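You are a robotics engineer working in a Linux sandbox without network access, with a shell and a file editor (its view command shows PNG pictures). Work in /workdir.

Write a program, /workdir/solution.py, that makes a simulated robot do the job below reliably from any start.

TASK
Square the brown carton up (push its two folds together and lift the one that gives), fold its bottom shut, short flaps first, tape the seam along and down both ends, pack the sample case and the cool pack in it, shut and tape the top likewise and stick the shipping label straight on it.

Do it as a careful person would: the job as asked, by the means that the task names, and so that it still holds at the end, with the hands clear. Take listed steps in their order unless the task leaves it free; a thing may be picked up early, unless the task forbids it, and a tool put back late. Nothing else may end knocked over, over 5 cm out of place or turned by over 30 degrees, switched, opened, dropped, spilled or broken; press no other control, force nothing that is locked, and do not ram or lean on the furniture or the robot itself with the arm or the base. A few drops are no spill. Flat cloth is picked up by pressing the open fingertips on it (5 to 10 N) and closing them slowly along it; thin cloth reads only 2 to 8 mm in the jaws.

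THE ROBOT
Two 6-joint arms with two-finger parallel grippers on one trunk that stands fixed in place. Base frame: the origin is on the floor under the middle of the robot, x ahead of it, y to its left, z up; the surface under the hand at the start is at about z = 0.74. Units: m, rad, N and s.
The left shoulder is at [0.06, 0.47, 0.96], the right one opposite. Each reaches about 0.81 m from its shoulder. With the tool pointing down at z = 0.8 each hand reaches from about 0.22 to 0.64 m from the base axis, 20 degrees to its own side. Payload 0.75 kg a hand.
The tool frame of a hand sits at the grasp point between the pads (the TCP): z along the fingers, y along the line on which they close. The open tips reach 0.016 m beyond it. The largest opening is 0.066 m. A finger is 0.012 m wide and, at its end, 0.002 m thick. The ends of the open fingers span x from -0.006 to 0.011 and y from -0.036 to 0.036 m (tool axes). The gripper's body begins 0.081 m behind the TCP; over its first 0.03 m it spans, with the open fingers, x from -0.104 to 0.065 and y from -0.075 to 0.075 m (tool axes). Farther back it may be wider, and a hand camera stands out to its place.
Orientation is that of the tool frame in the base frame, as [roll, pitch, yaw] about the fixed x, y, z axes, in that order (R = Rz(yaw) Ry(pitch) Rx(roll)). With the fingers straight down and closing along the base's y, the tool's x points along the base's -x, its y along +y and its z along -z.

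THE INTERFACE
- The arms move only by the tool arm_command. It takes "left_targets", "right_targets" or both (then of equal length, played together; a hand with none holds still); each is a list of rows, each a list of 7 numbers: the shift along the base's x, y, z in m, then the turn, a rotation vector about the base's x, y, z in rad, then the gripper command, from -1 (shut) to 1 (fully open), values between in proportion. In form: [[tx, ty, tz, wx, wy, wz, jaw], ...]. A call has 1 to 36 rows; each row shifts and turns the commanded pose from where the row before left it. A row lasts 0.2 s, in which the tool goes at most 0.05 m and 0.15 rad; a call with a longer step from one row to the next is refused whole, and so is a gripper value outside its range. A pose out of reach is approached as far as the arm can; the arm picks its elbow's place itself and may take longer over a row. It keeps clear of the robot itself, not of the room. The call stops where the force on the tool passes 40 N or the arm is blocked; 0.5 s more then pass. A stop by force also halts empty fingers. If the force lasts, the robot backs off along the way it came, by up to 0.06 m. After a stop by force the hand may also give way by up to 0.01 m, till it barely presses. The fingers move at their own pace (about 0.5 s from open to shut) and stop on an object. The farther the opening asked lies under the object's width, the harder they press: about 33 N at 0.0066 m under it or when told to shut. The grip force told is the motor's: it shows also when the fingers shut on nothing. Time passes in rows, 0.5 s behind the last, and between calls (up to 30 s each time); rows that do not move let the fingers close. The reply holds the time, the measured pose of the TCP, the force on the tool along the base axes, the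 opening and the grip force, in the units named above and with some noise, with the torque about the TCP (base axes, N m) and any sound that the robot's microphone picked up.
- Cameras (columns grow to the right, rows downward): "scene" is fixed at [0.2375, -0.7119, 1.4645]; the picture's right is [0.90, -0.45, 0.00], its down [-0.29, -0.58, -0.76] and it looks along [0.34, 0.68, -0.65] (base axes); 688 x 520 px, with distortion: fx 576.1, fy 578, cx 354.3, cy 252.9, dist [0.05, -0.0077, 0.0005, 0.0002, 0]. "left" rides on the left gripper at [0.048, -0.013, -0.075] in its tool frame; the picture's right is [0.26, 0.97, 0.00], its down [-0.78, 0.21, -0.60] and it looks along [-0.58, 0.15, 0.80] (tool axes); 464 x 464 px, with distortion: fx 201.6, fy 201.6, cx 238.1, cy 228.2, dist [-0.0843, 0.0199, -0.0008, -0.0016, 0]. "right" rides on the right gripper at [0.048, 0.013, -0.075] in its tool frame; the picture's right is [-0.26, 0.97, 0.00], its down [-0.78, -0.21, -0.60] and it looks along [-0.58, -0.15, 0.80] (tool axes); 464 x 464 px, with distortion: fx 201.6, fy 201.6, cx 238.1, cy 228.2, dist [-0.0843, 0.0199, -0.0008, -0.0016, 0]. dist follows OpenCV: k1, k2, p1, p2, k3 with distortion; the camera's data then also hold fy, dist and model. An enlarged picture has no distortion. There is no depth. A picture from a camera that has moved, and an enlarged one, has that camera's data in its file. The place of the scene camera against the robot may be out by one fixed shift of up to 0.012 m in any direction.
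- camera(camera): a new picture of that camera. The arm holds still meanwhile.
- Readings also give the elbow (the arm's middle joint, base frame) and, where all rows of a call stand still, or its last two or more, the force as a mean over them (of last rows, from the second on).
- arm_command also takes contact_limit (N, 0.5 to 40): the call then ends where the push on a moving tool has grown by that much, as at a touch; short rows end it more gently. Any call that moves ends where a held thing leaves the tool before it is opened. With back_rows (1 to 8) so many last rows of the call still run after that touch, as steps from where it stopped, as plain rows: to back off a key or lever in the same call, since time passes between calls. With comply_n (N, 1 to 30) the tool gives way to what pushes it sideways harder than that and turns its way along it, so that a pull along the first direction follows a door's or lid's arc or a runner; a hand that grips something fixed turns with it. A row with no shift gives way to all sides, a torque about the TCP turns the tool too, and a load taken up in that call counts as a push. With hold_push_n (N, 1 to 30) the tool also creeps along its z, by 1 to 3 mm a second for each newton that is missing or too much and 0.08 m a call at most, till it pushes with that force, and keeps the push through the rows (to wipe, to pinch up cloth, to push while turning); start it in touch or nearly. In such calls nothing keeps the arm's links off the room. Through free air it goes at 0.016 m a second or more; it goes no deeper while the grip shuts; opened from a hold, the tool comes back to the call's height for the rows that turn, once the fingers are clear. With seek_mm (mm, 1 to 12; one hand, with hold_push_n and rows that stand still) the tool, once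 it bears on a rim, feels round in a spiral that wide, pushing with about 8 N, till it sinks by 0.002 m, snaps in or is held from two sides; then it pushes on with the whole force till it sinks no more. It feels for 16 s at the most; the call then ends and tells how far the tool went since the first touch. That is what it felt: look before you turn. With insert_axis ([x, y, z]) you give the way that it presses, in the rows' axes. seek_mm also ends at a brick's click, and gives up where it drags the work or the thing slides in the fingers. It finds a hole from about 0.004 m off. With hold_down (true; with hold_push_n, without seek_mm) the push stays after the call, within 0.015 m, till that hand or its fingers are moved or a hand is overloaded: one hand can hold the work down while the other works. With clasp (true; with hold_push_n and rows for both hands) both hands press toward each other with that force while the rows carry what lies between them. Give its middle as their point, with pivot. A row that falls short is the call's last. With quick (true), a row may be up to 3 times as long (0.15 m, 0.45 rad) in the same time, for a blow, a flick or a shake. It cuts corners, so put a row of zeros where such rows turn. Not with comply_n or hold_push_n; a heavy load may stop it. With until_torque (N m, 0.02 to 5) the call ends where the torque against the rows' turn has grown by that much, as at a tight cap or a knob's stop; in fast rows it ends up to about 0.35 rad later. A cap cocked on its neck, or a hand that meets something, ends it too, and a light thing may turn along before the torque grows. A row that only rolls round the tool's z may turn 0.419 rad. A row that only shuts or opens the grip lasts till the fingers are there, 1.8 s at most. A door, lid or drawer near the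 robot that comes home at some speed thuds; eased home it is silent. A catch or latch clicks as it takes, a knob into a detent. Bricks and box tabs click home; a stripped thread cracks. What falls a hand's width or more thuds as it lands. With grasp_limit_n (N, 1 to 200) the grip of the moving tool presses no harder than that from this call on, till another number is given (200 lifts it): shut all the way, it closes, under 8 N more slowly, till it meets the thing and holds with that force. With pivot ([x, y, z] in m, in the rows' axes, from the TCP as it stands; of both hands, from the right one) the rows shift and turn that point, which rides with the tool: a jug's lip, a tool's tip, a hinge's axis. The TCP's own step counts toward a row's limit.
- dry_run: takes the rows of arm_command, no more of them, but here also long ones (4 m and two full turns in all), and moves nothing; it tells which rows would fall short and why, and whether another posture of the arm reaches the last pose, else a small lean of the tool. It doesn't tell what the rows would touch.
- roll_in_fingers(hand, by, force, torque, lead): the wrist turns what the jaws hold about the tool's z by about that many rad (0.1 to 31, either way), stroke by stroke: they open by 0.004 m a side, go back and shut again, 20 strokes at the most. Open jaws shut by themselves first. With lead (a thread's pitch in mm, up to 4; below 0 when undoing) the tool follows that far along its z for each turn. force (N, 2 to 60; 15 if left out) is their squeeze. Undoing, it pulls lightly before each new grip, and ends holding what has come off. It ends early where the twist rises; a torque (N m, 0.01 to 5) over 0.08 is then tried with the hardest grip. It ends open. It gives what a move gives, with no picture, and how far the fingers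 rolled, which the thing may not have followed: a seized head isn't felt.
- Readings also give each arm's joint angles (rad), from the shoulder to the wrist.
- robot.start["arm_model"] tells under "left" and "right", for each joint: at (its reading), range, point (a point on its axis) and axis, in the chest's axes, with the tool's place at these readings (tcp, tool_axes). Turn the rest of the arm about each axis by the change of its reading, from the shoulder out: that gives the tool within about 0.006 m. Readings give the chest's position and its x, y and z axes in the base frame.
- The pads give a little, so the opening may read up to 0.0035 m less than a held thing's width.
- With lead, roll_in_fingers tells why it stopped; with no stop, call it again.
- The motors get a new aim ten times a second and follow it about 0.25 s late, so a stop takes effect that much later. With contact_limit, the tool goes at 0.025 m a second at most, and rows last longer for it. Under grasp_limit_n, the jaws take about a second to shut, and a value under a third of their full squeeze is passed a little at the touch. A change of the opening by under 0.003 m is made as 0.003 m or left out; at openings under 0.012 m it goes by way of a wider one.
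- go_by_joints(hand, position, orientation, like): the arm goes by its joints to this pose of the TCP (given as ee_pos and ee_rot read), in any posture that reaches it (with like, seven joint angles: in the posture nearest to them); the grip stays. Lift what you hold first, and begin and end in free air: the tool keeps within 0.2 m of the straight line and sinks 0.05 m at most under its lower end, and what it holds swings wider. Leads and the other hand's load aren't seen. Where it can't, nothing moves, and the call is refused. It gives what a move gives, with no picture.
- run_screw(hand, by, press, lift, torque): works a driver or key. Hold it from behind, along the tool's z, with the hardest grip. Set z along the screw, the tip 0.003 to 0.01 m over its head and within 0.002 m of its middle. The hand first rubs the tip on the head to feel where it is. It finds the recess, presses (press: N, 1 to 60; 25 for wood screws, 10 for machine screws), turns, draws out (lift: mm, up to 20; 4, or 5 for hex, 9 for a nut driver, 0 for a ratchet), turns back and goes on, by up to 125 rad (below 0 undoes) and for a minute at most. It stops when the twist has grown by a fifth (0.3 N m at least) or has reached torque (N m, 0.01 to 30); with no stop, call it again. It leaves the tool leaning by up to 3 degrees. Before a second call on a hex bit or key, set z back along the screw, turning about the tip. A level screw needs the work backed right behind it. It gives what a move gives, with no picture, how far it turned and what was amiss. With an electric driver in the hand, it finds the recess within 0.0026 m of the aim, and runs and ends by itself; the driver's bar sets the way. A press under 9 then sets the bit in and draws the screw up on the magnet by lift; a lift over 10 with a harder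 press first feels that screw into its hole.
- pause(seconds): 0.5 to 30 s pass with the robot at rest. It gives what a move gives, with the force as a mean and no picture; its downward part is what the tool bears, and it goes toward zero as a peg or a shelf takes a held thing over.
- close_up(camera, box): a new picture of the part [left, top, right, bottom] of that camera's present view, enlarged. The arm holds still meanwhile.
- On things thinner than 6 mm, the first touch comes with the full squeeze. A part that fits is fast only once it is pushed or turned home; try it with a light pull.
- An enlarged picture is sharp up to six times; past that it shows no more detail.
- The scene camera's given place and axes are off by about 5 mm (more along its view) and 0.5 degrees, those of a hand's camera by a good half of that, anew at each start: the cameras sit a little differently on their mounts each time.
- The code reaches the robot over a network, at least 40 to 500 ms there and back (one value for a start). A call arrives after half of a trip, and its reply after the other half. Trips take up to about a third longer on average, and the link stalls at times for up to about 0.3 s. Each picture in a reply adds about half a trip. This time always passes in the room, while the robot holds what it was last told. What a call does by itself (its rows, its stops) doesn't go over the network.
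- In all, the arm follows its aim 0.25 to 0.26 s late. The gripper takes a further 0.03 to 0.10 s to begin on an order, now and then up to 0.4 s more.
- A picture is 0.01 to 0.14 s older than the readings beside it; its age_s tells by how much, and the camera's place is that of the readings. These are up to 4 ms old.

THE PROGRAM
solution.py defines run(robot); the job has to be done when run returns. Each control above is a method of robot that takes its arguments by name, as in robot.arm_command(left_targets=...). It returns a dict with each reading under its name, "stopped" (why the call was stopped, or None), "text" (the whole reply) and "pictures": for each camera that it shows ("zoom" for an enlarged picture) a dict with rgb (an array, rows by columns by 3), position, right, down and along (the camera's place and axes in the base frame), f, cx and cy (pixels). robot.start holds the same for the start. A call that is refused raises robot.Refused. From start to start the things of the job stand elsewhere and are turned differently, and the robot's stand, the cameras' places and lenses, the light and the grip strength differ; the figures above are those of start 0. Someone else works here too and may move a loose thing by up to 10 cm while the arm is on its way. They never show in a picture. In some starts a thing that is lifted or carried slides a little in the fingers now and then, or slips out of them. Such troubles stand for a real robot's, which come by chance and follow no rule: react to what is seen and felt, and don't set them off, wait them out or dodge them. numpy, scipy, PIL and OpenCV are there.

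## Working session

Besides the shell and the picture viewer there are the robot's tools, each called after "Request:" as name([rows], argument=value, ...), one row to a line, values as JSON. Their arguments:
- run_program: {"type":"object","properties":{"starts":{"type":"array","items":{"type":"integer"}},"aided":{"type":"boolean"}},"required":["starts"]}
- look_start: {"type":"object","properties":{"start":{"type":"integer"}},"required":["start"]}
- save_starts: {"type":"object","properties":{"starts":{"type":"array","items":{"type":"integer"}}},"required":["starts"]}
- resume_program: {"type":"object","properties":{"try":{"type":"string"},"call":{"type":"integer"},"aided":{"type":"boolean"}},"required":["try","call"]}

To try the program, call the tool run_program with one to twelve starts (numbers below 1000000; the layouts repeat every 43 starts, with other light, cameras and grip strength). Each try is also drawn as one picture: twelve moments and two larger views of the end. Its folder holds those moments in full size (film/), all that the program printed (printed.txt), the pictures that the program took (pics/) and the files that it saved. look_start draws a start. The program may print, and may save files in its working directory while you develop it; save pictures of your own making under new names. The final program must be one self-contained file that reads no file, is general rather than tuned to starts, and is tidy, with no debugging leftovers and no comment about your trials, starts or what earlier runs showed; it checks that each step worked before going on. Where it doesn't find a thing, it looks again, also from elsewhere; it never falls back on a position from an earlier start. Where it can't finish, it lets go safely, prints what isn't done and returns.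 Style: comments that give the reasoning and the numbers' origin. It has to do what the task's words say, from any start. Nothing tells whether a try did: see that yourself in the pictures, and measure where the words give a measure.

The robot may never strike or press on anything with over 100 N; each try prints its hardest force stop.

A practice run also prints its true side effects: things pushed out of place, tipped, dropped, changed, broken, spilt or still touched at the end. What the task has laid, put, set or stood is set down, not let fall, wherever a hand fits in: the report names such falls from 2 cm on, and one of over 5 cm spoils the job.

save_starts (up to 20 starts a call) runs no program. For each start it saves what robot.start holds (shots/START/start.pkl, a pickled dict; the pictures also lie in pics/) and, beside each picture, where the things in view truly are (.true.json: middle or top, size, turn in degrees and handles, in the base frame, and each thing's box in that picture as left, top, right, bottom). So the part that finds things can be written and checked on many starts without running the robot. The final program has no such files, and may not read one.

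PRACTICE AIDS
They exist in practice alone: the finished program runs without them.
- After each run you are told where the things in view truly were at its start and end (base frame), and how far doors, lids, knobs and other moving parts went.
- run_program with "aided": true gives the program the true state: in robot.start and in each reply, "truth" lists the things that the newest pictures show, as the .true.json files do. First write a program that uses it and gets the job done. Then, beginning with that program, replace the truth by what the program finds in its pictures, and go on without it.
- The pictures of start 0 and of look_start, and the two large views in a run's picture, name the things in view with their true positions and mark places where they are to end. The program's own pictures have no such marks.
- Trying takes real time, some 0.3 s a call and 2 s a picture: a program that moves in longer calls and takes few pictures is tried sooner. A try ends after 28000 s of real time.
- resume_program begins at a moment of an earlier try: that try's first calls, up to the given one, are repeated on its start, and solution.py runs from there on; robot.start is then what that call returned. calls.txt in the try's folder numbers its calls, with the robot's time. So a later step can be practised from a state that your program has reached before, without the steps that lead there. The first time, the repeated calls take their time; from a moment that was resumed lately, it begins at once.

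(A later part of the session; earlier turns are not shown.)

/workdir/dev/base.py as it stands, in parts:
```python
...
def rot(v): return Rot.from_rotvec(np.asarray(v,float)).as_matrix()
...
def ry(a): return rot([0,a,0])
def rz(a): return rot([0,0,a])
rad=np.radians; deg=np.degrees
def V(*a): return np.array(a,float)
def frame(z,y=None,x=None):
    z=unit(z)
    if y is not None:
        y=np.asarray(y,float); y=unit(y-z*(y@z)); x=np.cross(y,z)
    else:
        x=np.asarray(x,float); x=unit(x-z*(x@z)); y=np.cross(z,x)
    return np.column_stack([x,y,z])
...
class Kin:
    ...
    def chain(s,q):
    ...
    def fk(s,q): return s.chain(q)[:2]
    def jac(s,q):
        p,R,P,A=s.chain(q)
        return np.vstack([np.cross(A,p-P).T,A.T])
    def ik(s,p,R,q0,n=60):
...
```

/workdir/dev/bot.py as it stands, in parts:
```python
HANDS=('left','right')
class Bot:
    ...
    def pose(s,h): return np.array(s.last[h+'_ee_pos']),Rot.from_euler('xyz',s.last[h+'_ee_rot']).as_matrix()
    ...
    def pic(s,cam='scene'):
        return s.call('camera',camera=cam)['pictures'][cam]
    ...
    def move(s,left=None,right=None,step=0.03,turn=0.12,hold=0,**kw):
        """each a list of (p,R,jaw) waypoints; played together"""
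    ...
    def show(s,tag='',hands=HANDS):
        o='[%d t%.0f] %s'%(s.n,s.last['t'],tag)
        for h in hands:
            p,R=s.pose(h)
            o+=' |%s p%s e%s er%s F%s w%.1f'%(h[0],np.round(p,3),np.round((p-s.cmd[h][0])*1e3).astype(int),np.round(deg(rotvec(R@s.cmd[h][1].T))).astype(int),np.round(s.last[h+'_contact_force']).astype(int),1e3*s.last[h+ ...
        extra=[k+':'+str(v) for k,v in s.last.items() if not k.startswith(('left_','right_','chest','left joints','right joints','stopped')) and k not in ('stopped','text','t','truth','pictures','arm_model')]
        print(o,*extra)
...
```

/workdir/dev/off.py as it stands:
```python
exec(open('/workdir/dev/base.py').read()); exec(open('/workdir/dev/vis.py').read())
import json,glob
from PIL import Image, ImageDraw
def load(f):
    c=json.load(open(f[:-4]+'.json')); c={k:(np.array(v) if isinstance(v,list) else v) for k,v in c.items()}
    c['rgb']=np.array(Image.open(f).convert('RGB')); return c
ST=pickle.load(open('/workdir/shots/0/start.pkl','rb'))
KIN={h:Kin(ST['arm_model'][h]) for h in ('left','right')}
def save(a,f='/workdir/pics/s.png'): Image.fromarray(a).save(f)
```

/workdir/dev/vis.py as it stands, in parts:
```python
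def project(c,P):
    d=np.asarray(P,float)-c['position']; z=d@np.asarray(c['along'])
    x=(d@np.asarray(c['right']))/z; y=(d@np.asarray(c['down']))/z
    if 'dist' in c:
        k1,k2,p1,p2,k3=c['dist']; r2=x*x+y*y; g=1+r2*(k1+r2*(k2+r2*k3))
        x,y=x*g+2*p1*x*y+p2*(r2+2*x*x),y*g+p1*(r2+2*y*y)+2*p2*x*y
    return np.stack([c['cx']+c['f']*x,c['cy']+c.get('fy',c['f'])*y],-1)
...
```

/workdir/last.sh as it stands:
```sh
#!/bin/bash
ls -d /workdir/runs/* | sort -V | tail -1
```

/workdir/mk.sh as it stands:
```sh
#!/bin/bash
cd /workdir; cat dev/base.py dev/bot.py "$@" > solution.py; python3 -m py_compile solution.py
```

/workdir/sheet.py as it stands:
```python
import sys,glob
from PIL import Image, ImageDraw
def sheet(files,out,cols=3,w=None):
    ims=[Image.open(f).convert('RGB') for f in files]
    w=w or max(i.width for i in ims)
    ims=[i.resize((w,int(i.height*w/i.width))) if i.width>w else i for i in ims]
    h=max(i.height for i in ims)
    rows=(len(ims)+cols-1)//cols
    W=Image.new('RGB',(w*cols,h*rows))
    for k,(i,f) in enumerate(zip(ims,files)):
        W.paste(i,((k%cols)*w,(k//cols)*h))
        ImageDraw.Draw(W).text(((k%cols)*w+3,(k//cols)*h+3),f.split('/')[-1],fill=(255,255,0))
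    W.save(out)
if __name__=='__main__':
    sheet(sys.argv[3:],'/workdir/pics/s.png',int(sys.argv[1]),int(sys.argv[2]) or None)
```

View /workdir/pics/s.png

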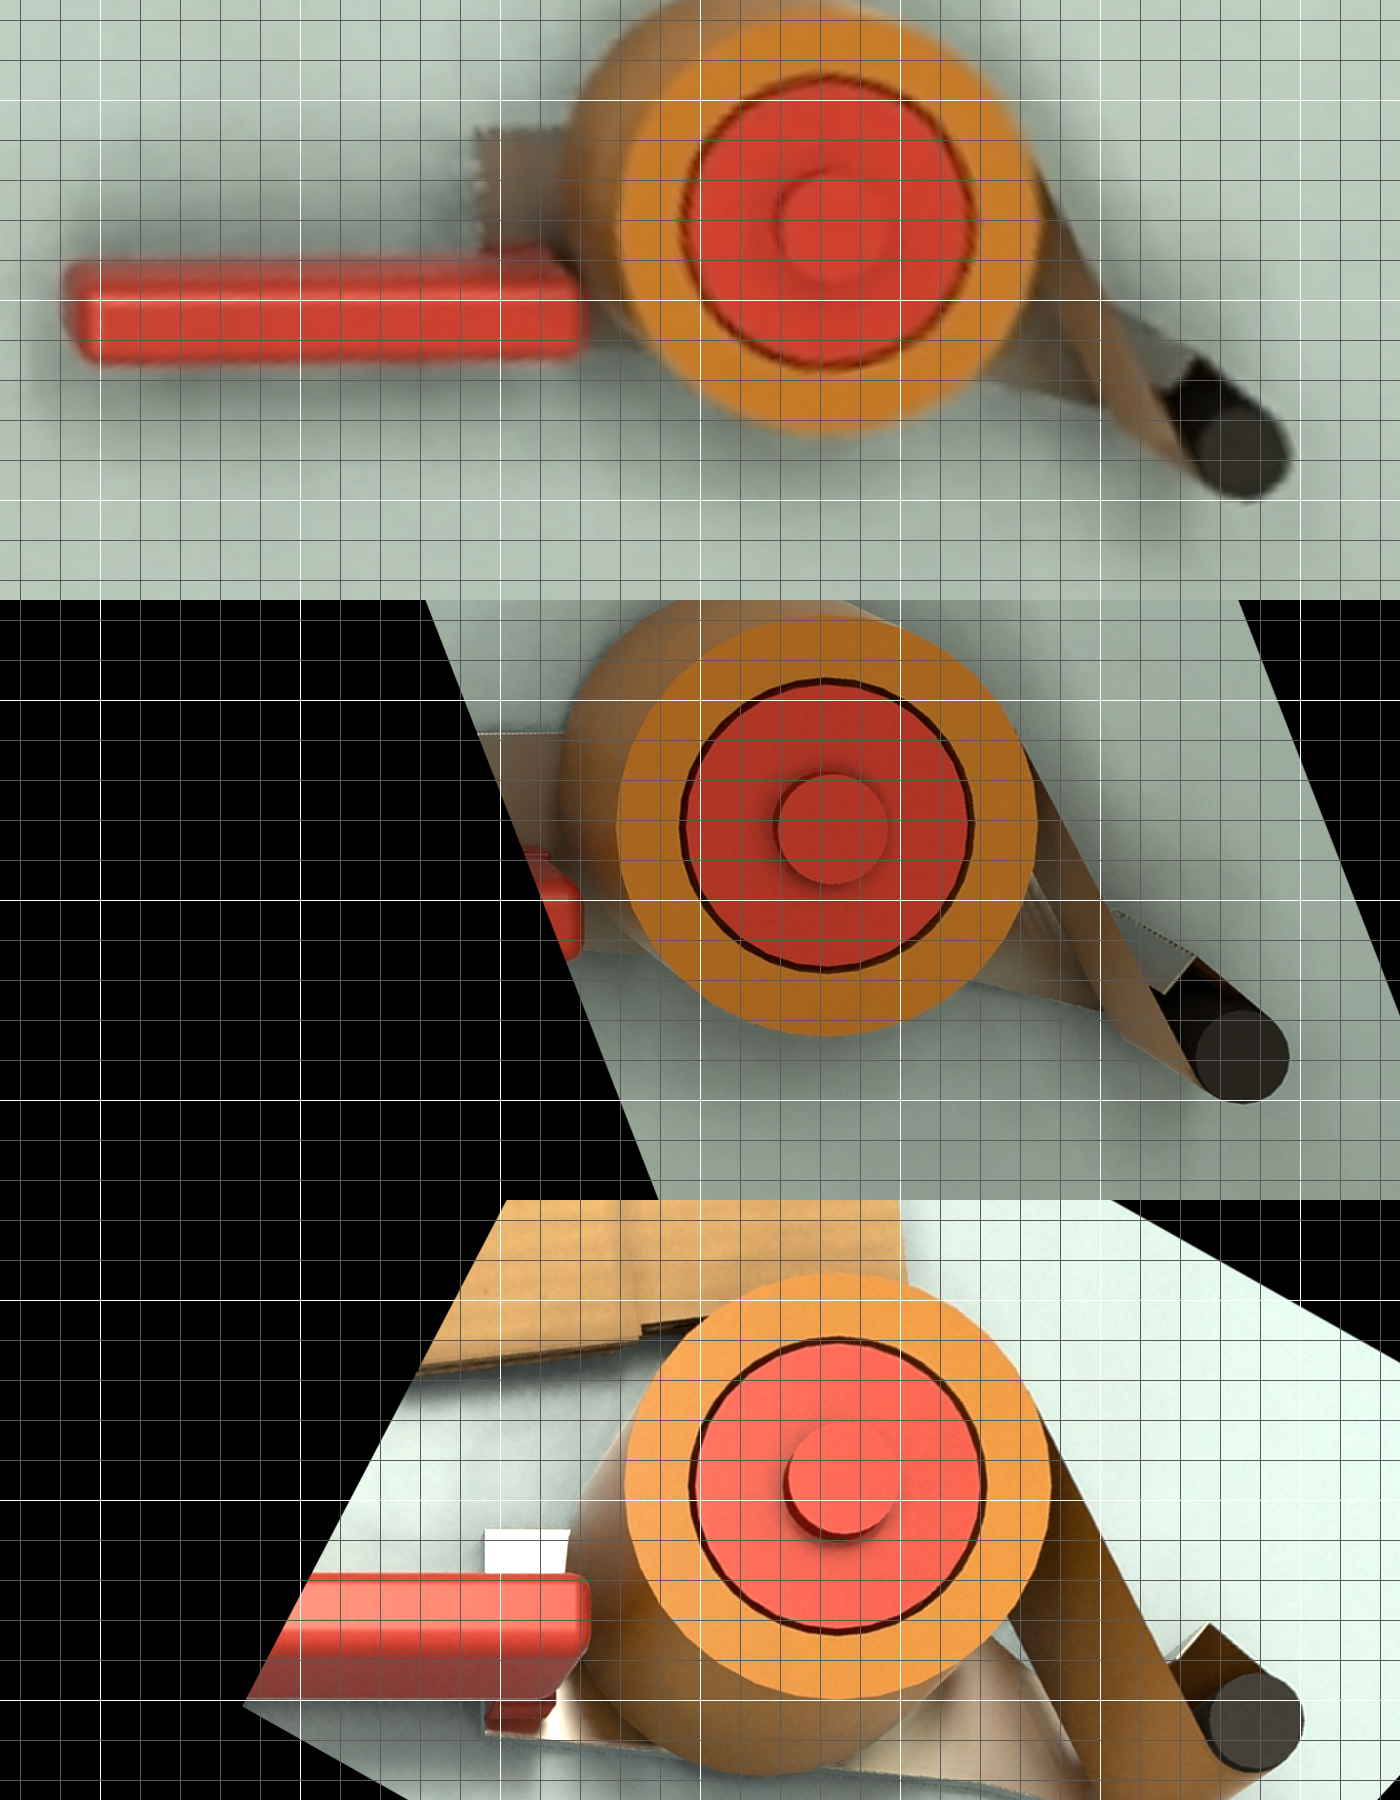

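```bash
cd /workdir
cat > dev/e3.py <<'E'
def main(b):
    rng=np.random.default_rng(1)
    DOWN=frame([0,0,-1],y=[0,1,0])
    b.move(right=(V(.36,-.40,1.0),DOWN,1)); 
    g=b.T['red tape gun']; Rg=rz(rad(g['yaw'])); G=np.array(g['centre'])+Rg@V(-.042,-.017,0)
    s=b.T['sample case']; Rs=rz(rad(s['yaw'])); S=np.array(s['centre'])
    RL=frame([0,0,-1],y=Rs[:,1]); RR=Rg@DOWN
    b.move(left=(S+V(0,0,.07),RL,1),right=(G+V(0,0,.07),RR,0.5)); b.show('over')
    for h in HANDS:
        pass
    eL=b.pose('left')[0]-b.cmd['left'][0]; eR=b.pose('right')[0]-b.cmd['right'][0]
    b.move(left=(S-eL*V(1,1,0),),right=(G-eR*V(1,1,0)-V(0,0,.004),),step=.015); b.show('at'); b.pic('left'); b.pic('right')
    b.move(left=(None,None,-1),right=(None,None,-1),hold=3); b.show('shut')
    b.move(left=(S+V(0,0,.25),),right=(G+V(0,0,.25),)); b.show('up'); print(b.T.get('red tape gun'),b.T.get('sample case')); b.pic('right'); b.pic()
    for i in range(45):
        W={}
        for h,sg in (('left',1),('right',-1)):
            while True:
                p=V(rng.uniform(.28,.5),sg*rng.uniform(.2,.45),rng.uniform(1.03,1.2))
                if i%3: p=np.clip(b.cmd[h][0]+rng.normal(0,.02,3),[.28,-1,1.03],[.5,1,1.2]); R=rot(rng.normal(0,.05,3))@b.cmd[h][1]
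                else: R=rz(-sg*rng.uniform(0,1.0))@ry(-rng.uniform(0,1.5))@DOWN@rz(rng.uniform(-.5,.5))
                q,e=b.kin[h].ik(p,R,b.q(h))
                if e<1e-4 and abs(q[4])>0.3 and np.abs(q-b.q(h)).max()<1.5 and q[2]>0.6 and abs(p[1])>.2 and q[1]>-0.7: break
            W[h]=(p,R)
        b.move(**W); 
        if i%5==0: b.show(str(i)); print(b.T.get('red tape gun'))
    b.pic('right'); b.pic()
E
./mk.sh dev/e3.py
```

```text
(no output)
```

Request:
run_program(starts=[24], aided=true)

```text
start 24: the program ran to its end; ended at 75 s after 56 calls; force stops 0; side effects: tape gun is still touched; sample box is still touched; picture: runs/010_start24/film.png
truly, at the start (base frame, m): brown carton middle [0.367, -0.028, 0.742], turned -90.0 degrees; sample case middle [0.414, 0.22, 0.771], turned -90.0 degrees; brown carton inside top [0.322, -0.028, 0.816], turned -90.0 degrees; cool pack middle [0.31, 0.22, 0.761], turned -90.0 degrees; shipping label middle [0.536, 0.19, 0.815], turned -90.0 degrees; brown carton left wall middle [0.367, 0.005, 0.748], turned to 2.0 degrees (shut 90.0, open 0.0); brown carton left bottom flap middle [0.283, 0.005, 0.748], turned to 0.0 degrees (shut 90.0, open 0.0); brown carton front bottom flap middle [0.279, -0.028, 0.742], turned to 0.0 degrees (shut 90.0, open 0.0); brown carton back wall middle [0.367, -0.173, 0.751], turned to 178.0 degrees (shut 90.0, open 0.0); brown carton left top flap middle [0.451, 0.005, 0.748], turned to 0.0 degrees (shut 90.0, open 0.0); brown carton back bottom flap middle [0.279, -0.173, 0.751], turned to 0.0 degrees (shut 90.0, open 0.0); brown carton front top flap middle [0.455, -0.028, 0.742], turned to 0.0 degrees (shut 90.0, open 0.0); brown carton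 back top flap middle [0.455, -0.173, 0.751], turned to 0.0 degrees (shut 90.0, open 0.0); cold goods tray middle [0.362, 0.22, 0.748], turned -90.0 degrees; label feeder middle [0.562, 0.19, 0.777], turned -90.0 degrees; red tape gun middle [0.407, -0.4, 0.769], turned 0.0 degrees
truly, at the end (base frame, m): brown carton middle [0.367, -0.028, 0.742], turned -90.0 degrees; sample case middle [0.411, 0.262, 1.053], turned -7.0 degrees; brown carton inside top [0.322, -0.028, 0.816], turned -90.0 degrees; cool pack middle [0.31, 0.22, 0.761], turned -90.0 degrees; shipping label middle [0.536, 0.19, 0.815], turned -90.0 degrees; red tape gun middle [0.344, -0.452, 1.039], turned -14.0 degrees; cold goods tray middle [0.362, 0.22, 0.748], turned -90.0 degrees; label feeder middle [0.562, 0.19, 0.777], turned -90.0 degrees; brown carton back bottom flap middle [0.279, -0.173, 0.751], turned to 0.0 degrees (shut 90.0, open 0.0); brown carton back wall middle [0.367, -0.173, 0.751], turned to 178.0 degrees (shut 90.0, open 0.0); brown carton right top flap middle [0.451, -0.206, 0.744], turned to -0.0 degrees (shut 90.0, open 0.0); brown carton left top flap middle [0.451, 0.005, 0.748], turned to 0.0 degrees (shut 90.0, open 0.0); brown carton left wall middle [0.367, 0.005, 0.748], turned to 2.0 degrees (shut 90.0, open 0.0); brown carton back top flap middle [0.455, -0.173, 0.751], turned to 0.0 degrees (shut 90.0, open 0.0); brown carton left bottom flap middle [0.283, 0.005, 0.748], turned to 0.0 degrees (shut 90.0, open 0.0); brown carton front top flap middle [0.455, -0.028, 0.742], turned to 0.0 degrees (shut 90.0, open 0.0)
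truly, parts that move: brown carton left wall turns from 90 (shut) to 0 (open) degrees: 2 at the start, 2 to 2 on the way, 2 at the end; brown carton left bottom flap turns from 90 (shut) to 0 (open) degrees: 0 at the start, 0 to 0 on the way, 0 at the end; brown carton front bottom flap turns from 90 (shut) to 0 (open) degrees: 0 at the start, 0 to 0 on the way, 0 at the end; brown carton back wall turns from 90 (shut) to 0 (open) degrees: 178 at the start, 178 to 178 on the way, 178 at the end; brown carton left top flap turns from 90 (shut) to 0 (open) degrees: 0 at the start, 0 to 0 on the way, 0 at the end; brown carton back bottom flap turns from 90 (shut) to 0 (open) degrees: 0 at the start, 0 to 0 on the way, 0 at the end; brown carton front top flap turns from 90 (shut) to 0 (open) degrees: 0 at the start, 0 to 0 on the way, 0 at the end; brown carton back top flap turns from 90 (shut) to 0 (open) degrees: 0 at the start, 0 to 0 on the way, 0 at the end
```

```bash
cd /workdir; L=$(./last.sh); echo $L; cat $L/log.txt; python3 sheet.py 3 500 $(ls $L/pics/*.png | tail -n +4)
```

```text
/workdir/runs/010_start24
[2 t6] over |l p[0.41  0.219 0.844] e[-4 -1  3] er[0 1 0] F[0 0 2] w65.9 |r p[ 0.364 -0.416  0.849] e[-1  1 10] er[1 0 0] F[1 0 3] w49.9
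[3 t8] at |l p[0.415 0.22  0.775] e[-3  0  4] er[0 1 0] F[0 0 2] w65.9 |r p[ 0.369 -0.417  0.774] e[3 1 9] er[1 0 0] F[1 0 3] w49.9
[6 t10] shut |l p[0.415 0.221 0.774] e[-3  0  3] er[0 1 0] F[-2  2  4] w51.5 |r p[ 0.369 -0.417  0.773] e[3 0 8] er[ 1 -1  0] F[2 0 6] w21.8
[7 t12] up |l p[0.412 0.22  1.008] e[ -2   0 -13] er[1 3 0] F[ 0 -1 -5] w51.5 |r p[ 0.362 -0.418  1.013] e[-3 -1 -6] er[1 2 0] F[ 0  0 -8] w21.8
{'name': 'red tape gun', 'centre': [0.399, -0.401, 1.007], 'size': [0.307, 0.125, 0.058], 'yaw': 0.0, 'tilt': 4, 'foot_top_z': [0.968, 1.046], 'handles': [[0.306, -0.418, 1.013]]} {'name': 'sample case', 'centre': [0.411, 0.219, 1.006], 'size': [0.13, 0.052, 0.054], 'yaw': -91.0, 'tilt': 2, 'foot_top_z': [0.977, 1.035]}
[10 t15] 0 |l p[0.392 0.437 1.054] e[ 0 -1  0] er[-1  2  0] F[ 5  2 -1] w51.5 |r p[ 0.462 -0.301  1.126] e[0 1 2] er[0 1 1] F[ 0  2 -1] w21.8
{'name': 'red tape gun', 'centre': [0.484, -0.284, 1.158], 'size': [0.307, 0.125, 0.058], 'yaw': -3.0, 'tilt': 63, 'foot_top_z': [1.007, 1.31], 'handles': [[0.442, -0.299, 1.074]]}
[15 t22] 5 |l p[0.309 0.427 1.108] e[-1 -1  6] er[0 0 0] F[1 0 0] w51.5 |r p[ 0.437 -0.372  1.197] e[ 1  3 -3] er[0 1 0] F[-3 -2 -8] w21.8
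{'name': 'red tape gun', 'centre': [0.471, -0.367, 1.219], 'size': [0.307, 0.125, 0.058], 'yaw': -23.0, 'tilt': 40, 'foot_top_z': [1.091, 1.348], 'handles': [[0.398, -0.353, 1.16]]}
[20 t30] 10 |l p[0.499 0.37  1.146] e[-1 -1 -2] er[-1  1  0] F[-3  1 -4] w51.5 |r p[ 0.376 -0.207  1.116] e[ 5  3 -8] er[0 2 1] F[ 6  4 -1] w21.8
{'name': 'red tape gun', 'centre': [0.393, -0.171, 1.124], 'size': [0.307, 0.125, 0.058], 'yaw': 40.0, 'tilt': 20, 'foot_top_z': [1.042, 1.206], 'handles': [[0.337, -0.24, 1.092]]}
[25 t37] 15 |l p[0.418 0.435 1.09 ] e[-4 -1  0] er[-1  0  0] F[-5  1 -4] w51.5 |r p[ 0.339 -0.336  1.128] e[-2  2  3] er[0 0 1] F[-1  1 -2] w21.8
{'name': 'red tape gun', 'centre': [0.362, -0.307, 1.144], 'size': [0.307, 0.125, 0.058], 'yaw': 24.0, 'tilt': 34, 'foot_top_z': [1.032, 1.255], 'handles': [[0.299, -0.354, 1.091]]}
[30 t43] 20 |l p[0.305 0.32  1.091] e[1 0 2] er[0 0 0] F[ 3 -2  2] w51.5 |r p[ 0.328 -0.365  1.065] e[ 1 -1  1] er[0 2 1] F[ 6  0 -2] w21.8
{'name': 'red tape gun', 'centre': [0.32, -0.329, 1.085], 'size': [0.307, 0.125, 0.058], 'yaw': 72.0, 'tilt': 44, 'foot_top_z': [0.952, 1.217], 'handles': [[0.316, -0.4, 1.021]]}
[35 t49] 25 |l p[0.442 0.391 1.159] e[ 0 -2  5] er[ 0  0 -1] F[0 0 2] w51.5 |r p[ 0.494 -0.399  1.177] e[-2  2 -4] er[1 2 1] F[-5 -1 -8] w21.8
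{'name': 'red tape gun', 'centre': [0.524, -0.375, 1.19], 'size': [0.307, 0.125, 0.058], 'yaw': 12.0, 'tilt': 31, 'foot_top_z': [1.081, 1.298], 'handles': [[0.448, -0.409, 1.143]]}
[40 t56] 30 |l p[0.471 0.294 1.113] e[ 0 -2 -2] er[-1  2  0] F[-6  1 -6] w51.5 |r p[ 0.39  -0.395  1.089] e[ 3  2 -2] er[0 2 1] F[ 5  0 -2] w21.8
{'name': 'red tape gun', 'centre': [0.42, -0.372, 1.102], 'size': [0.307, 0.125, 0.058], 'yaw': 8.0, 'tilt': 27, 'foot_top_z': [1.0, 1.204], 'handles': [[0.34, -0.401, 1.059]]}
[45 t63] 35 |l p[0.392 0.391 1.094] e[ 1 -2  1] er[-1  1 -1] F[ 4 -1  1] w51.5 |r p[ 0.322 -0.348  1.033] e[-2  1  3] er[0 0 0] F[ 0  0 -1] w21.8
{'name': 'red tape gun', 'centre': [0.356, -0.339, 1.058], 'size': [0.307, 0.125, 0.058], 'yaw': -14.0, 'tilt': 42, 'foot_top_z': [0.928, 1.187], 'handles': [[0.285, -0.338, 0.994]]}
[50 t70] 40 |l p[0.354 0.391 1.1  ] e[ 33  -1 -42] er[-1  2 12] F[3 1 1] w51.5 |r p[ 0.339 -0.324  1.039] e[-139  -63  -12] er[  5  25 -26] F[ 4  1 -4] w21.8
{'name': 'red tape gun', 'centre': [0.347, -0.299, 1.07], 'size': [0.307, 0.125, 0.058], 'yaw': 30.0, 'tilt': 67, 'foot_top_z': [0.916, 1.225], 'handles': [[0.325, -0.332, 0.984]]}
```

View /workdir/pics/s.png

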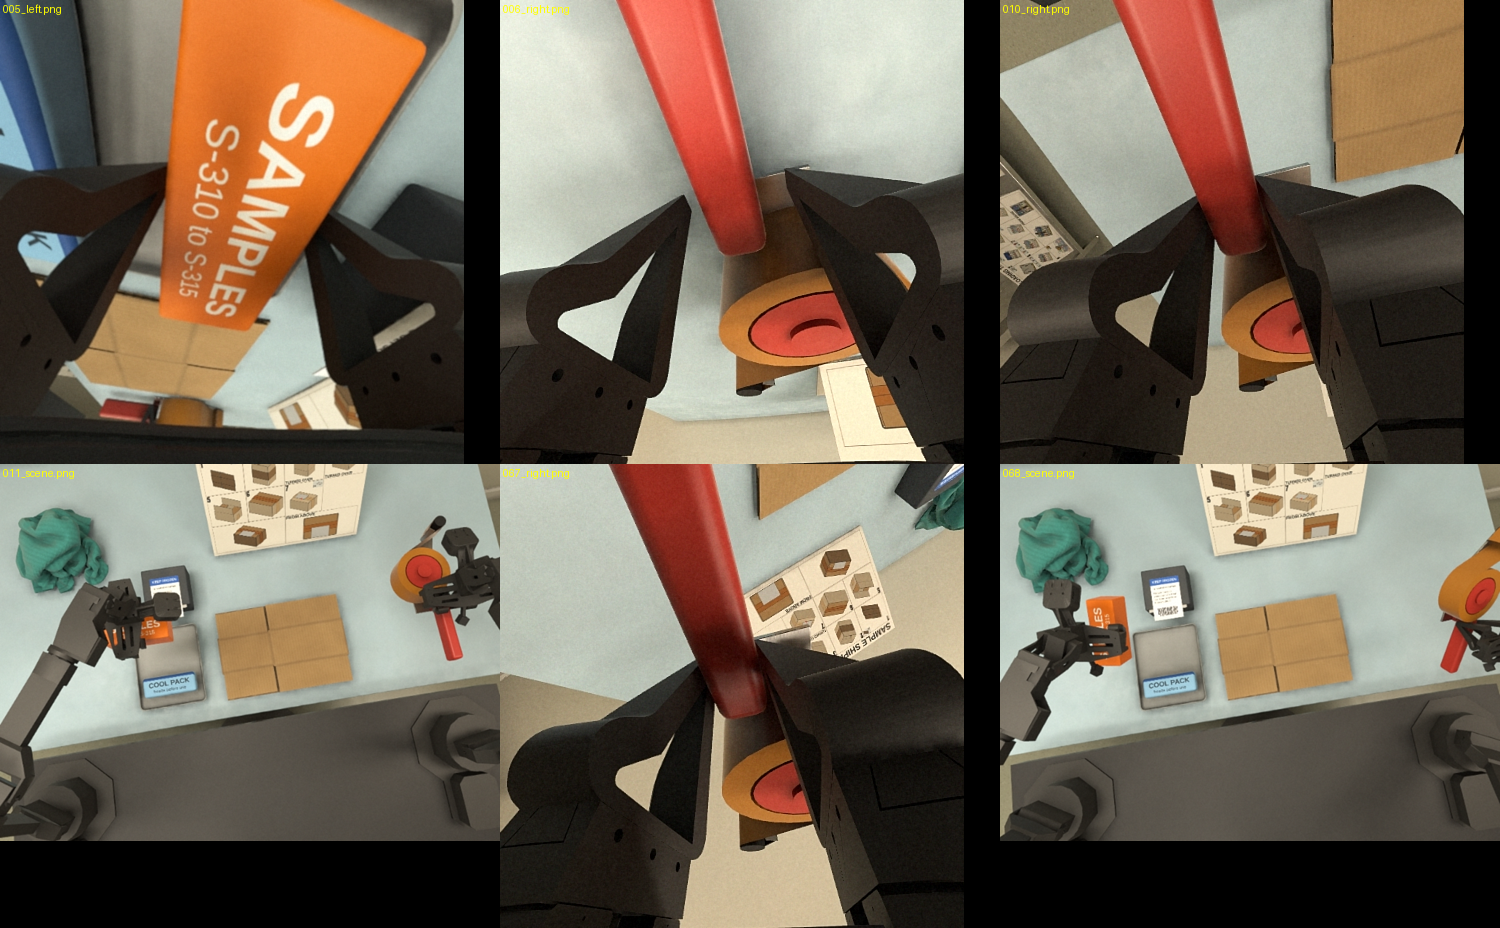

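```bash
cd /workdir; python3 - <<'E'
exec(open('/workdir/dev/off.py').read())
H=pickle.load(open('runs/010_start24/hist.pkl','rb'))
for i,(n,k,r,cmd) in enumerate(H):
    ex=[l for l in r['text'].split('\n') if not l.startswith(('left','right','chest','t:','taken'))]
    if ex: print(i,ex, r['stopped'])
for h in ('left','right'):
    K=KIN[h]; rows=[]; qp=None
    print(h)
    for i,(n,k,r,cmd) in enumerate(H[:48]):
        if n!='arm_command': continue
        q=np.array(r[h+'_joint angles'])[J]
        p,R=K.fk(q); pr=np.array(r[h+'_ee_pos']); Rr=Rot.from_euler('xyz',r[h+'_ee_rot']).as_matrix()
        qc,e=K.ik(*cmd[h],q)
        if qp is not None and i<32: print(i,'fk',np.round((p-pr)*1e3,1),'dq',np.round(deg(qc-qp)).astype(int),'err mrad',np.round((q-qc)*1e3).astype(int))
        qp=qc
E
```

```text
left
1 fk [-0.1 -0.  -0.1] dq [ -15   20   14    0  -35 -105] err mrad [ -1  -6  -2  20  21 -13]
2 fk [ 0.2  0.6 -0.5] dq [  0   9   1   0 -10   0] err mrad [ -5  -8   0  24  18 -21]
5 fk [ 0.3  0.7 -0.1] dq [0 0 0 0 0 0] err mrad [ -5  -8   0  22  20 -19]
6 fk [ 0.1 -0.1  0.2] dq [  0 -19 -21   0  40   0] err mrad [-6 34 -7 20 22 -6]
9 fk [-0.   0.2 -0.1] dq [-44 -29  32  25 -15  -9] err mrad [ -3  18 -19   3  32   3]
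10 fk [-0.2  0.1 -0.4] dq [-1  2  0  3 -1 -2] err mrad [ -6   4 -11   5  37   3]
11 fk [-0.4  0.1 -0.1] dq [-2  5 -7  3 -2 -3] err mrad [-1 10 -5  6 31  1]
12 fk [-0.3 -0.2  0.1] dq [ -4 -29   5   5  19  22] err mrad [-9  9  1 11 15 -9]
13 fk [-0.2 -0.4 -0. ] dq [  4   0   6  -1 -10   1] err mrad [-19   9  -9  17  25  -9]
14 fk [-0.2  0.2  0. ] dq [ -9   1   8   5   1 -16] err mrad [ -2  -1 -19   2  24  16]
15 fk [ 0.  -0.  -0.7] dq [ 54   0  -1 -36 -26  52] err mrad [-27   3  -3  48  22 -44]
16 fk [-0.1  0.1 -0.3] dq [ 2 -1 -2  0  2  2] err mrad [-15  13   2  25  11 -28]
17 fk [ 0.1 -0.  -0. ] dq [-3  1  4  2 -4 -8] err mrad [  3   2 -16  16  19  -3]
18 fk [-0.1 -0.3  0.2] dq [-30  33 -32  14  11 -16] err mrad [-3  1  1 13 16 -5]
19 fk [ 0.4 -0.  -0.2] dq [  4   0 -11  -4   7   4] err mrad [-7 11 -8 20 23 -8]
20 fk [-0.3  0.4  0.4] dq [ 0  1 -2  1  3  1] err mrad [-9  6 -3 12 15 -7]
21 fk [-0.4  0.  -0.4] dq [ 22 -32  60  16 -52 -17] err mrad [ -9  14 -18  28  30 -31]
22 fk [-0.  -0.3 -0.2] dq [  5  -5   3 -16  -3  18] err mrad [ -7  11 -14  51  26 -39]
23 fk [ 0.1  0.2 -0.2] dq [ 12  -2   0 -44  -1  46] err mrad [-16  13 -14 107   3 -97]
24 fk [-0.4 -0.   0. ] dq [-42  37 -55  31  73 -40] err mrad [-6 -7  9 19  8 -6]
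25 fk [-0.2  0.  -0.1] dq [ 2 -3  4 -4 -1  3] err mrad [-11  15  -9  18  14 -11]
26 fk [-0.1 -0.2  0.4] dq [ 3 -4  6  0 -5  1] err mrad [-10  16 -15  14  21 -12]
27 fk [-0.1  0.2 -0.6] dq [ 35 -20  19 -11 -32  33] err mrad [-10  20 -17  29   8 -22]
28 fk [0.1 0.4 0.2] dq [ 7 -6  2 -8  7  9] err mrad [-10   6  -9  24  -3 -16]
29 fk [-0.   0.1  0.5] dq [-20  -3   7  21  -6 -28] err mrad [-13   6 -14  20  14 -22]
30 fk [ 0. -0. -0.] dq [-28  19 -16  28  15 -45] err mrad [-3  1 -2  5 22  7]
31 fk [-0.1  0.1 -0.6] dq [ 1  1  0 -3 -3  0] err mrad [-13   5  -7  22  33  -7]
right
1 fk [ 0.2 -0.   0.2] dq [ -3  16  17   0 -32  -3] err mrad [ -8 -33   0  23  22 -26]
2 fk [0.1 0.  0.1] dq [  0  12   2   0 -14   0] err mrad [-10 -25  -6  33  21 -39]
5 fk [ 0.4 -0.2  0.3] dq [0 0 0 0 0 0] err mrad [-12 -24  -6  33  19 -41]
6 fk [ 0.3 -0.1  0.4] dq [  0 -28 -22   0  50   0] err mrad [-11  12   5  16   9 -16]
9 fk [ 0.  -0.   0.1] dq [ 26  -6   8 -62 -45  65] err mrad [ -7  -3 -12  47  -6 -49]
10 fk [-0.1  0.2 -0.3] dq [  0 -13  11   3   1  -5] err mrad [  1  18 -17  28  -3 -32]
11 fk [-0.1  0.2 -0.5] dq [-3 -2  2  2 -1 -2] err mrad [  0  17 -16  33   1 -44]
12 fk [ 0.2  0.1 -0.1] dq [-21   8 -33  54  29 -42] err mrad [ 1  3  3  8  3 -6]
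13 fk [-0.1  0.5 -0.1] dq [ 1  4 -1  0 -1  0] err mrad [-3  5  4 15  9 -9]
14 fk [-0.2  0.2 -0.3] dq [ 5  0 -2 -7  1 10] err mrad [ -2  12  -9  19  13 -11]
15 fk [-0.1 -0.2 -0. ] dq [-10   9   8  19  -5 -80] err mrad [ -4  11 -29  20  37 -20]
16 fk [-0.1 -0.2 -0.2] dq [-6  0  5  9 -4 -9] err mrad [ -2  17 -33   9  53 -12]
17 fk [-0.4 -0.4 -0.4] dq [  6  -3  10  -1 -14   2] err mrad [-10  35 -35  21  59 -37]
18 fk [ 0.1  0.1 -0.3] dq [ 27  10 -29 -10  32  42] err mrad [-10  13  -1  18  13 -17]
19 fk [0.2 0.3 0.2] dq [ 3 -3  1 -4  2  4] err mrad [-12  36 -21  24  14 -23]
20 fk [ 0.2 -0.3  0.5] dq [-3 -3  0 -2  1 -4] err mrad [-12  38 -25  25  23 -15]
21 fk [ 0.1  0.1 -0.7] dq [ 16 -23  21 -25   1  21] err mrad [-21  25 -30  37  11 -47]
22 fk [-0.   0.5 -0.1] dq [ 3 -3  3 -3 -2  6] err mrad [-25  21 -25  42   9 -57]
23 fk [-0.1 -0.1 -0.1] dq [-3 -1  0 -1  0  1] err mrad [ -9  19 -19  31   8 -40]
24 fk [0.3 0.4 0.4] dq [-28   3   3  30 -15 -23] err mrad [  1   2 -13  15  14 -10]
25 fk [ 0.  -0.   0.1] dq [-2 -6  6  0 -4 -2] err mrad [-14  20 -17  30  25 -34]
26 fk [ 0.1 -0.  -0. ] dq [ 0  6 -7 -3  4  0] err mrad [-17   8   5  33  10 -33]
27 fk [ 0.  -0.1 -0.4] dq [-32  -2  14  42   7 -80] err mrad [ -7   6 -19  -4  31  -3]
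28 fk [-0.1 -0.1  0.2] dq [ 5  4  0  1 -4 -1] err mrad [-13  11 -21 -10  53   0]
29 fk [-0.1  0.2 -0.4] dq [-1 -1  2  5  3 -4] err mrad [ -6  29 -28 -12  39   2]
30 fk [0.1 0.  0.4] dq [ 25  23 -35 -38   1  67] err mrad [-14   1   8  28  16 -24]
31 fk [ 0.3 -0.3  0.6] dq [-1  8 -9 -1  3  0] err mrad [-11   7   4  28  19 -22]
```

```bash
cd /workdir; python3 - <<'E'
exec(open('/workdir/dev/off.py').read())
H=pickle.load(open('runs/010_start24/hist.pkl','rb'))
for i in range(46,52):
    n,k,r,cmd=H[i]
    print(i,len(k['left_targets']),r['t'],[ (np.round((np.array(r[h+'_ee_pos'])-cmd[h][0])*1e3), r[h+'_joint angles']) for h in ('left','right')])
print(H[48][2]['text'])
E
```

```text
46 1 66.2 [(array([13., -3.,  3.]), [0.072, -0.494, 0.0, 2.115, 0.291, 1.077, -0.463]), (array([-36., -27.,   8.]), [0.581, -0.565, 0.0, 2.546, -0.426, 0.049, 0.531])]
47 2 67.6 [(array([ 7., -3.,  0.]), [0.063, -0.464, 0.0, 2.107, 0.323, 0.995, -0.478]), (array([-34., -26.,   5.]), [0.653, -0.686, 0.0, 2.635, -0.78, 0.079, 0.85])]
48 5 68.8 [(array([ 30.,  -3., -49.]), [0.042, -0.48, 0.0, 2.039, 0.344, 1.108, -0.572]), (array([-144.,  -65.,  -19.]), [0.595, -0.597, 0.0, 2.588, -0.859, 0.007, 0.862])]
49 2 70.0 [(array([ 33.,  -1., -42.]), [0.063, -0.545, 0.0, 2.072, 0.351, 1.07, -0.513]), (array([-139.,  -63.,  -12.]), [0.258, -0.67, 0.0, 2.662, -1.48, -0.361, 1.391])]
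50 2 71.2 [(array([ 29.,  -3., -44.]), [0.033, -0.497, 0.0, 1.963, 0.417, 1.112, -0.522]), (array([-146.,  -62.,  -19.]), [0.176, -0.562, 0.0, 2.637, -1.578, -0.41, 1.391])]
51 8 73.1 [(array([20., 28., -9.]), [0.449, -0.253, 0.0, 2.002, 0.059, 0.873, 0.255]), (array([-119.,  -29.,  -21.]), [0.168, -0.831, 0.0, 2.623, -2.787, -0.529, 3.072])]
t: 68.8
left_ee_pos: [0.3623, 0.3969, 1.0903]
left_ee_rot: [-3.082, 0.577, 2.625]
left_contact_force: [0.0, -0.4, -4.4]
left_wrist_torque: [0.03, -0.14, 0.03]
left_grip_width: 0.0515
left_gripper_force: 33.1
left_joint angles: [0.042, -0.48, 0.0, 2.039, 0.344, 1.108, -0.572]
left_elbow: [-0.026, 0.4741, 1.254]
right_ee_pos: [0.3392, -0.2824, 1.0373]
right_ee_rot: [3.136, 1.147, -2.559]
right_contact_force: [-4.1, -2.2, -4.3]
right_wrist_torque: [-0.27, 0.12, -0.1]
right_grip_width: 0.0218
right_gripper_force: 33.2
right_joint angles: [0.595, -0.597, 0.0, 2.588, -0.859, 0.007, 0.862]
right_elbow: [-0.0392, -0.537, 1.241]
right hand out of reach, approached as far as the arm can: row 2 (row 2: the arm can't take that pose from this posture; short by 0.029 m and 0.052 rad)
left joints allow a turn about the tool's z of: [2.443, -3.491]
right joints allow a turn about the tool's z of: [6.109, -6.109]
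chest position: [0.0, -0.0, 0.9601]
chest axes: [[1.0, 0.0, -0.0001], [0.0, 1.0, 0.0], [0.0001, 0.0, 1.0]]
```

```bash
cd /workdir; cat > dev/fit1.py <<'E'
exec(open('/workdir/dev/off.py').read())
H=pickle.load(open('runs/010_start24/hist.pkl','rb'))
for h in ('left','right'):
    K=KIN[h]; D=[]
    S0=pickle.load(open('shots/24/start.pkl','rb'))
    p=np.array(S0[h+'_ee_pos']); R=Rot.from_euler('xyz',S0[h+'_ee_rot']).as_matrix(); qc=np.array(S0[h+'_joint angles'])[J]
    print(h,'start',p,S0[h+'_ee_rot'])
    for i,(n,k,r,cmd) in enumerate(H[:45]):
        if n!='arm_command' or h+'_targets' not in k: continue
        path=[qc]
        for row in k[h+'_targets']:
            p=p+row[:3]; R=rot(row[3:6])@R; qc,e=K.ik(p,R,qc); path.append(qc)
        D.append((np.array(path),np.array(r[h+'_joint angles'])[J],p,R,i))
    Ji=[np.linalg.inv(K.jac(d[0][-1])) for d in D]
    def grav(q):
        p,R,P,A=K.chain(q); w=P[4]; out=[]
        # lever of: forearm+, hand, load
        for c,first in ((P[2],2),(w,3),(w+.1*R[:,2],6),(p+.07*-R[:,0]*(h=='right'),6)):
            t=np.cross(c-P,[0,0,-1.]); t=(t*A).sum(1); t[first:]=0; out.append(t)
        return np.array(out)
    G=[grav(d[1]) for d in D]
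    def res(x,pr=False):
        fr=np.abs(x[6:12]); e=np.zeros(6); out=[]
        for d,ji,g in zip(D,Ji,G):
            for dq in np.diff(d[0],axis=0): e=np.clip(e-dq,-fr,fr)
            off=ji@np.r_[x[:3],d[3]@x[3:6]]
            ld=(d[4]>5)*g[3]*x[12:18]
            out.append(d[1]-(d[0][-1]+off+e+ld+g[2]*x[18:24]))
        return np.array(out) if pr else np.r_[np.ravel(out),1e-3*x[12:]]
    s=least_squares(res,np.r_[np.zeros(6),np.ones(6)*.01,np.zeros(12)],loss='soft_l1',f_scale=.003)
    print('off',s.x[:6],'\nfric',s.x[6:12],'\nload',s.x[12:18],'\ngrav',s.x[18:24],'\nrms mrad',res(s.x,1).std(0)*1e3)
    print(np.round(res(s.x,1)*1e3).astype(int).T)
E
python3 dev/fit1.py
```

```text
left start [0.307  0.1761 1.0595] [3.129, -0.009, 3.14]
off [-0.0008 -0.0009  0.006   0.0141 -0.0081 -0.0009] 
fric [0.0033 0.0089 0.0084 0.0052 0.004  0.0038] 
load [-0.      0.0139 -0.0394  0.5229 -2.8591 -0.1197] 
grav [ 0.      0.0261  0.0633 -0.9649  5.7245 -0.1085] 
rms mrad [4.3316 4.9635 4.5945 5.8823 3.7936 8.0385]
[[ -1  -4  -4   1   1  -3   2   0  -4   5 -14  -2  10   0   2   0   5   9  -1  -3  -1   1   0  -1  -6   2  -2  -1  -3  -6   3   2 -11  -5  -1   4  -1  -1   1   2]
 [ -1   1   1   4  -4   0   4 -13 -10  -3   4   2   2  -4   2  -3   1  -2   2 -10  -4  -2   5  -8  -9  -3   2  -4  -1   0   5   2  -3  -3   0  11  11   2   2   2]
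 [ -5   1   1   2   1   2  -2   8  11  -1  -2   3   2  -1  -5   1  -2   1   2   9   8   2  -2   7   2  -1  -5   3  -5  -6  -2   0   3   4  -1  -8  -8  -6  -1  -8]
 [  0   2   0   4  -2   1   3   1  -2  -2  17  -5  -6   2  -2   1   0 -17   5  -2  -4  -4   1  -2   0  -2   4   1   4   6  -6   3  20   2  -5  -6   1  -5  -6   2]
 [ -1  -3   0  -2   4   5  -2  -4  -2   2   3   1  -2   2   8   0  -2  -1  -3  -6  -7   0  -2  -3  -3   2   5  -2   9   6  -3  -1  -1   3  -2   1   2   0  -1  10]
 [ -4  -8  -6   0   2   1  -3  -4  -1  13 -19  -4  16   7   2   2   0  29   6   2  -1   0   2   6  -4   6  -4  -1  -3 -10   5   2 -19  -7   5   3  -3   1   4  -3]]
right start [ 0.3468 -0.0626  0.9969] [-3.128, -0.01, -3.137]
off [ 0.0009  0.0016  0.0091 -0.0182 -0.011  -0.0075] 
fric [0.0014 0.0111 0.0112 0.0051 0.0059 0.0038] 
load [-0.      0.0081  0.0028 -0.0282 -0.029   0.4671] 
grav [ 0.      0.0408  0.0459  0.2466  0.1556 -0.2267] 
rms mrad [5.0346 4.5546 6.3686 3.8942 5.8007 5.4179]
[[-10  -4  -6  -8  -4   1  10   7   4   2   2   3   5   1   0  -2  -4  -6  -9   4  12   0  -5  -3  -6  -3  -3  -4  -1  -2   1   4  -4   8   5   2  -2  -4  -2   1   7]
 [-13  -7   5   6  -4  -2   1   0  -3  -1   2  -2   0   6   1   2   3  -1  -4  -5  -2  -6   3  -4   1  -2 -10  -6  -2   9   0   1   0   0   3   7   5   4   2  -6   4]
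 [  1   4  -8  -8   0  -3  -6  -4   0   0 -13   0  -6 -12   2   5   4  -2   0   3   8   3   4  10   7   0  11   9  -1 -21  -7  -1  -6   2  -4  -8   1   4  -3   1   4]
 [  0  -1   0   0  -2  11  -3   0  -3   4   0   1  -3  -8   4  -1  -3   2   7  -4  -8  -5  -3   3  -1   0   1   2   0  -6   2  -6   5  -3   0   0   0   2   2  -1  -7]
 [  2   0   2   0   1  -1  14   5  -1  -7  10   4   7  12  -2   0   7   7  -4  -4 -11  -1  -4  -2   6   6  -6  -3   1  15   4   4   9   1  -1   0  -6  -8  -4   2  -5]
 [ -1  -1  -3  -5  -2  -5   9   0   0  -1   2   6   7   2   1  -3   0   0  -9   8  16  -2  -3  -2   0  -3  -1  -7  -6   3  -2   7   4   9   6   3  -6  -7   0   3  13]]
```

```bash
cd /workdir; cat > dev/fit2.py <<'E'
exec(open('/workdir/dev/off.py').read())
H=pickle.load(open('runs/010_start24/hist.pkl','rb'))
for i,(n,k,r,cmd) in enumerate(H):
    if n!='arm_command' or i<2 or (i>12 and i%3): continue
    T={t['name']:t for t in r['truth']}
    o=str(i)
    for h,nm in (('left','sample case'),('right','red tape gun')):
        p=np.array(r[h+'_ee_pos']); R=Rot.from_euler('xyz',r[h+'_ee_rot']).as_matrix()
        t=T.get(nm)
        if not t: continue
        o+=' | '+h[0]+str(np.round(R.T@(t['centre']-p)*1e3))+' tilt %d/%d'%(t['tilt'],deg(np.arccos(-R[2,2])))
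        if 'handles' in t:
            u=R.T@(np.array(t['centre'])-t['handles'][0]); o+=str(np.round(R.T@(t['handles'][0]-p)*1e3))+' ang %.1f %.1f'%(deg(np.arctan2(u[1],-u[0])),deg(np.arctan2(u[2],-u[0])))+' q'+str(np.round(r['right_joint angles'],1))
    print(o)
E
python3 dev/fit2.py
```

```text
2 | l[-0. -1.  4.] tilt 0/1 | r[-38.  17.   5.] tilt 0/1[56. -0.  4.] ang 10.2 0.6 q[0.2 0.3 0.  2.3 0.  0.6 0.1]
5 | l[-1. -1.  3.] tilt 0/1 | r[-37.  17.   5.] tilt 0/1[56.  0.  4.] ang 10.3 0.7 q[0.2 0.3 0.  2.3 0.  0.6 0.1]
6 | l[-1. -1.  2.] tilt 2/3 | r[-37.  16.   5.] tilt 4/1[56. -0.  2.] ang 10.2 2.0 q[ 0.2 -0.1  0.   1.9  0.   1.4  0.2]
9 | l[-2. -0.  1.] tilt 26/26 | r[-38.  18.   6.] tilt 63/64[55.  1.  5.] ang 10.6 0.9 q[ 0.6 -0.3  0.   2.  -1.   0.6  1.3]
10 | l[-2.  1.  1.] tilt 29/28 | r[-38.  18.   6.] tilt 62/63[54. -0.  4.] ang 11.1 1.3 q[ 0.6 -0.5  0.   2.2 -1.   0.6  1.2]
11 | l[-2.  0.  2.] tilt 33/32 | r[-39.  18.   6.] tilt 62/62[55.  0.  5.] ang 10.8 1.0 q[ 0.6 -0.5  0.   2.2 -1.   0.6  1.1]
12 | l[-3. -2.  1.] tilt 40/40 | r[-36.  17.   7.] tilt 39/40[57. -0.  3.] ang 10.8 2.2 q[ 0.2 -0.4  0.   1.7 -0.   1.1  0.4]
15 | l[-1. -2.  2.] tilt 37/38 | r[-36.  18.   7.] tilt 29/30[57. -0.  3.] ang 11.2 2.4 q[ 0.1 -0.1  0.   1.7  0.2  1.1 -0.8]
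18 | l[-2. -0.  2.] tilt 32/32 | r[-36.  16.   8.] tilt 21/23[58. -1.  3.] ang 10.5 2.7 q[ 0.6 -0.   0.   1.5  0.2  1.3 -0.1]
21 | l[-2.  1.  2.] tilt 54/55 | r[-37.  16.   6.] tilt 31/31[56. -1.  3.] ang 10.4 2.3 q[ 0.9 -0.5  0.   1.9 -0.3  1.4  0.2]
24 | l[ 0. -1.  3.] tilt 5/6 | r[-36.  17.   7.] tilt 34/36[57. -1.  3.] ang 10.8 2.1 q[ 0.4 -0.5  0.   2.   0.1  1.1 -0. ]
27 | l[ 1. -1.  2.] tilt 39/40 | r[-36.  19.   7.] tilt 41/43[58.  2.  3.] ang 10.7 2.0 q[-0.2 -0.6  0.   2.2  0.7  1.2 -1.5]
30 | l[-2. -0.  2.] tilt 34/34 | r[-36.  18.   7.] tilt 23/25[57. -1.  3.] ang 11.2 2.7 q[ 0.3 -0.1  0.   1.7  0.2  1.2 -0.4]
33 | l[0. 1. 3.] tilt 52/52 | r[-36.  17.   7.] tilt 27/29[58.  0.  3.] ang 10.3 2.7 q[ 0.1 -0.1  0.   1.4  0.   1.3 -0.1]
36 | l[-1. -1.  3.] tilt 40/41 | r[-36.  17.   7.] tilt 7/10[58. -1.  2.] ang 10.8 3.3 q[ 0.4  0.1  0.   1.2  0.1  1.7 -0.5]
39 | l[-0. -1.  2.] tilt 19/19 | r[-35.  18.   8.] tilt 27/30[58. -0.  3.] ang 10.8 2.8 q[ 0.1 -0.4  0.   1.9  0.3  1.1 -0.2]
42 | l[ 1. -1.  3.] tilt 16/17 | r[-38.  17.   6.] tilt 42/44[56. -1.  3.] ang 11.2 2.0 q[ 0.6 -0.6  0.   2.2 -0.4  0.9  1. ]
45 | l[-1. -1.  2.] tilt 30/30 | r[-35.  17.   8.] tilt 61/63[58. -1.  4.] ang 11.2 2.3 q[ 0.6 -0.6  0.   2.5 -0.5  0.1  0.6]
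48 | l[-1. -1.  2.] tilt 32/33 | r[-36.  17.   9.] tilt 63/65[57. -2.  4.] ang 11.4 2.8 q[ 0.6 -0.6  0.   2.6 -0.9  0.   0.9]
51 | l[ 0. -1.  3.] tilt 28/29 | r[-40.  18.   7.] tilt 48/49[52. -0.  5.] ang 11.2 1.2 q[ 0.2 -0.8  0.   2.6 -2.8 -0.5  3.1]
```

```bash
cd /workdir; cat >> dev/off.py <<'E'
def truth(s):
    T={}
    for c in ['scene','left','right']:
        for t in json.load(open(f'/workdir/shots/{s}/pics/000_{c}.true.json'))['things']: T[t['name'].replace('brown carton ','')]=t
    return T
def poly(im,c,P,col=(255,0,255),k=1):
    P=np.array(P); Q=np.vstack([np.linspace(P[i],P[(i+1)%len(P)],12) for i in range(len(P))])
    if ((Q-c['position'])@c['along']).min()<0.02: return
    cv2.polylines(im,[np.round(((project(c,Q)+.5)*k-.5)*8).astype(np.int32)],True,col,1,cv2.LINE_AA,3)
def rect(C,yaw,x0,x1,y0,y1,z):
    return [V(C[0],C[1],0)+rz(rad(yaw))@V(x,y,z) for x,y in ((x0,y0),(x1,y0),(x1,y1),(x0,y1))]
E
python3 - <<'E'
exec(open('/workdir/dev/off.py').read())
out=[]
for s in (24,2,3,5):
    T=truth(s); d=pickle.load(open(f'shots/{s}/start.pkl','rb')); row=[]
    for cam in ('left','right'):
        c=d['pictures'][cam]; im=cv2.resize(c['rgb'],None,fx=2,fy=2,interpolation=cv2.INTER_CUBIC)
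        t=T['brown carton']; poly(im,c,rect(t['centre'],t['yaw'],-.105,.25,-.125,.125,.75),k=2)
        for n in ('sample case','cool pack','shipping label','label feeder','cold goods tray'):
            t=T[n]; a,b,h=t['size']; poly(im,c,rect(t['centre'],t['yaw'],-a/2,a/2,-b/2,b/2,t['centre'][2]+h/2),k=2)
        row.append(im[:520,60:-60])
    out.append(np.hstack(row))
save(np.vstack(out[:3]))
E
```

```text
(no output)
```

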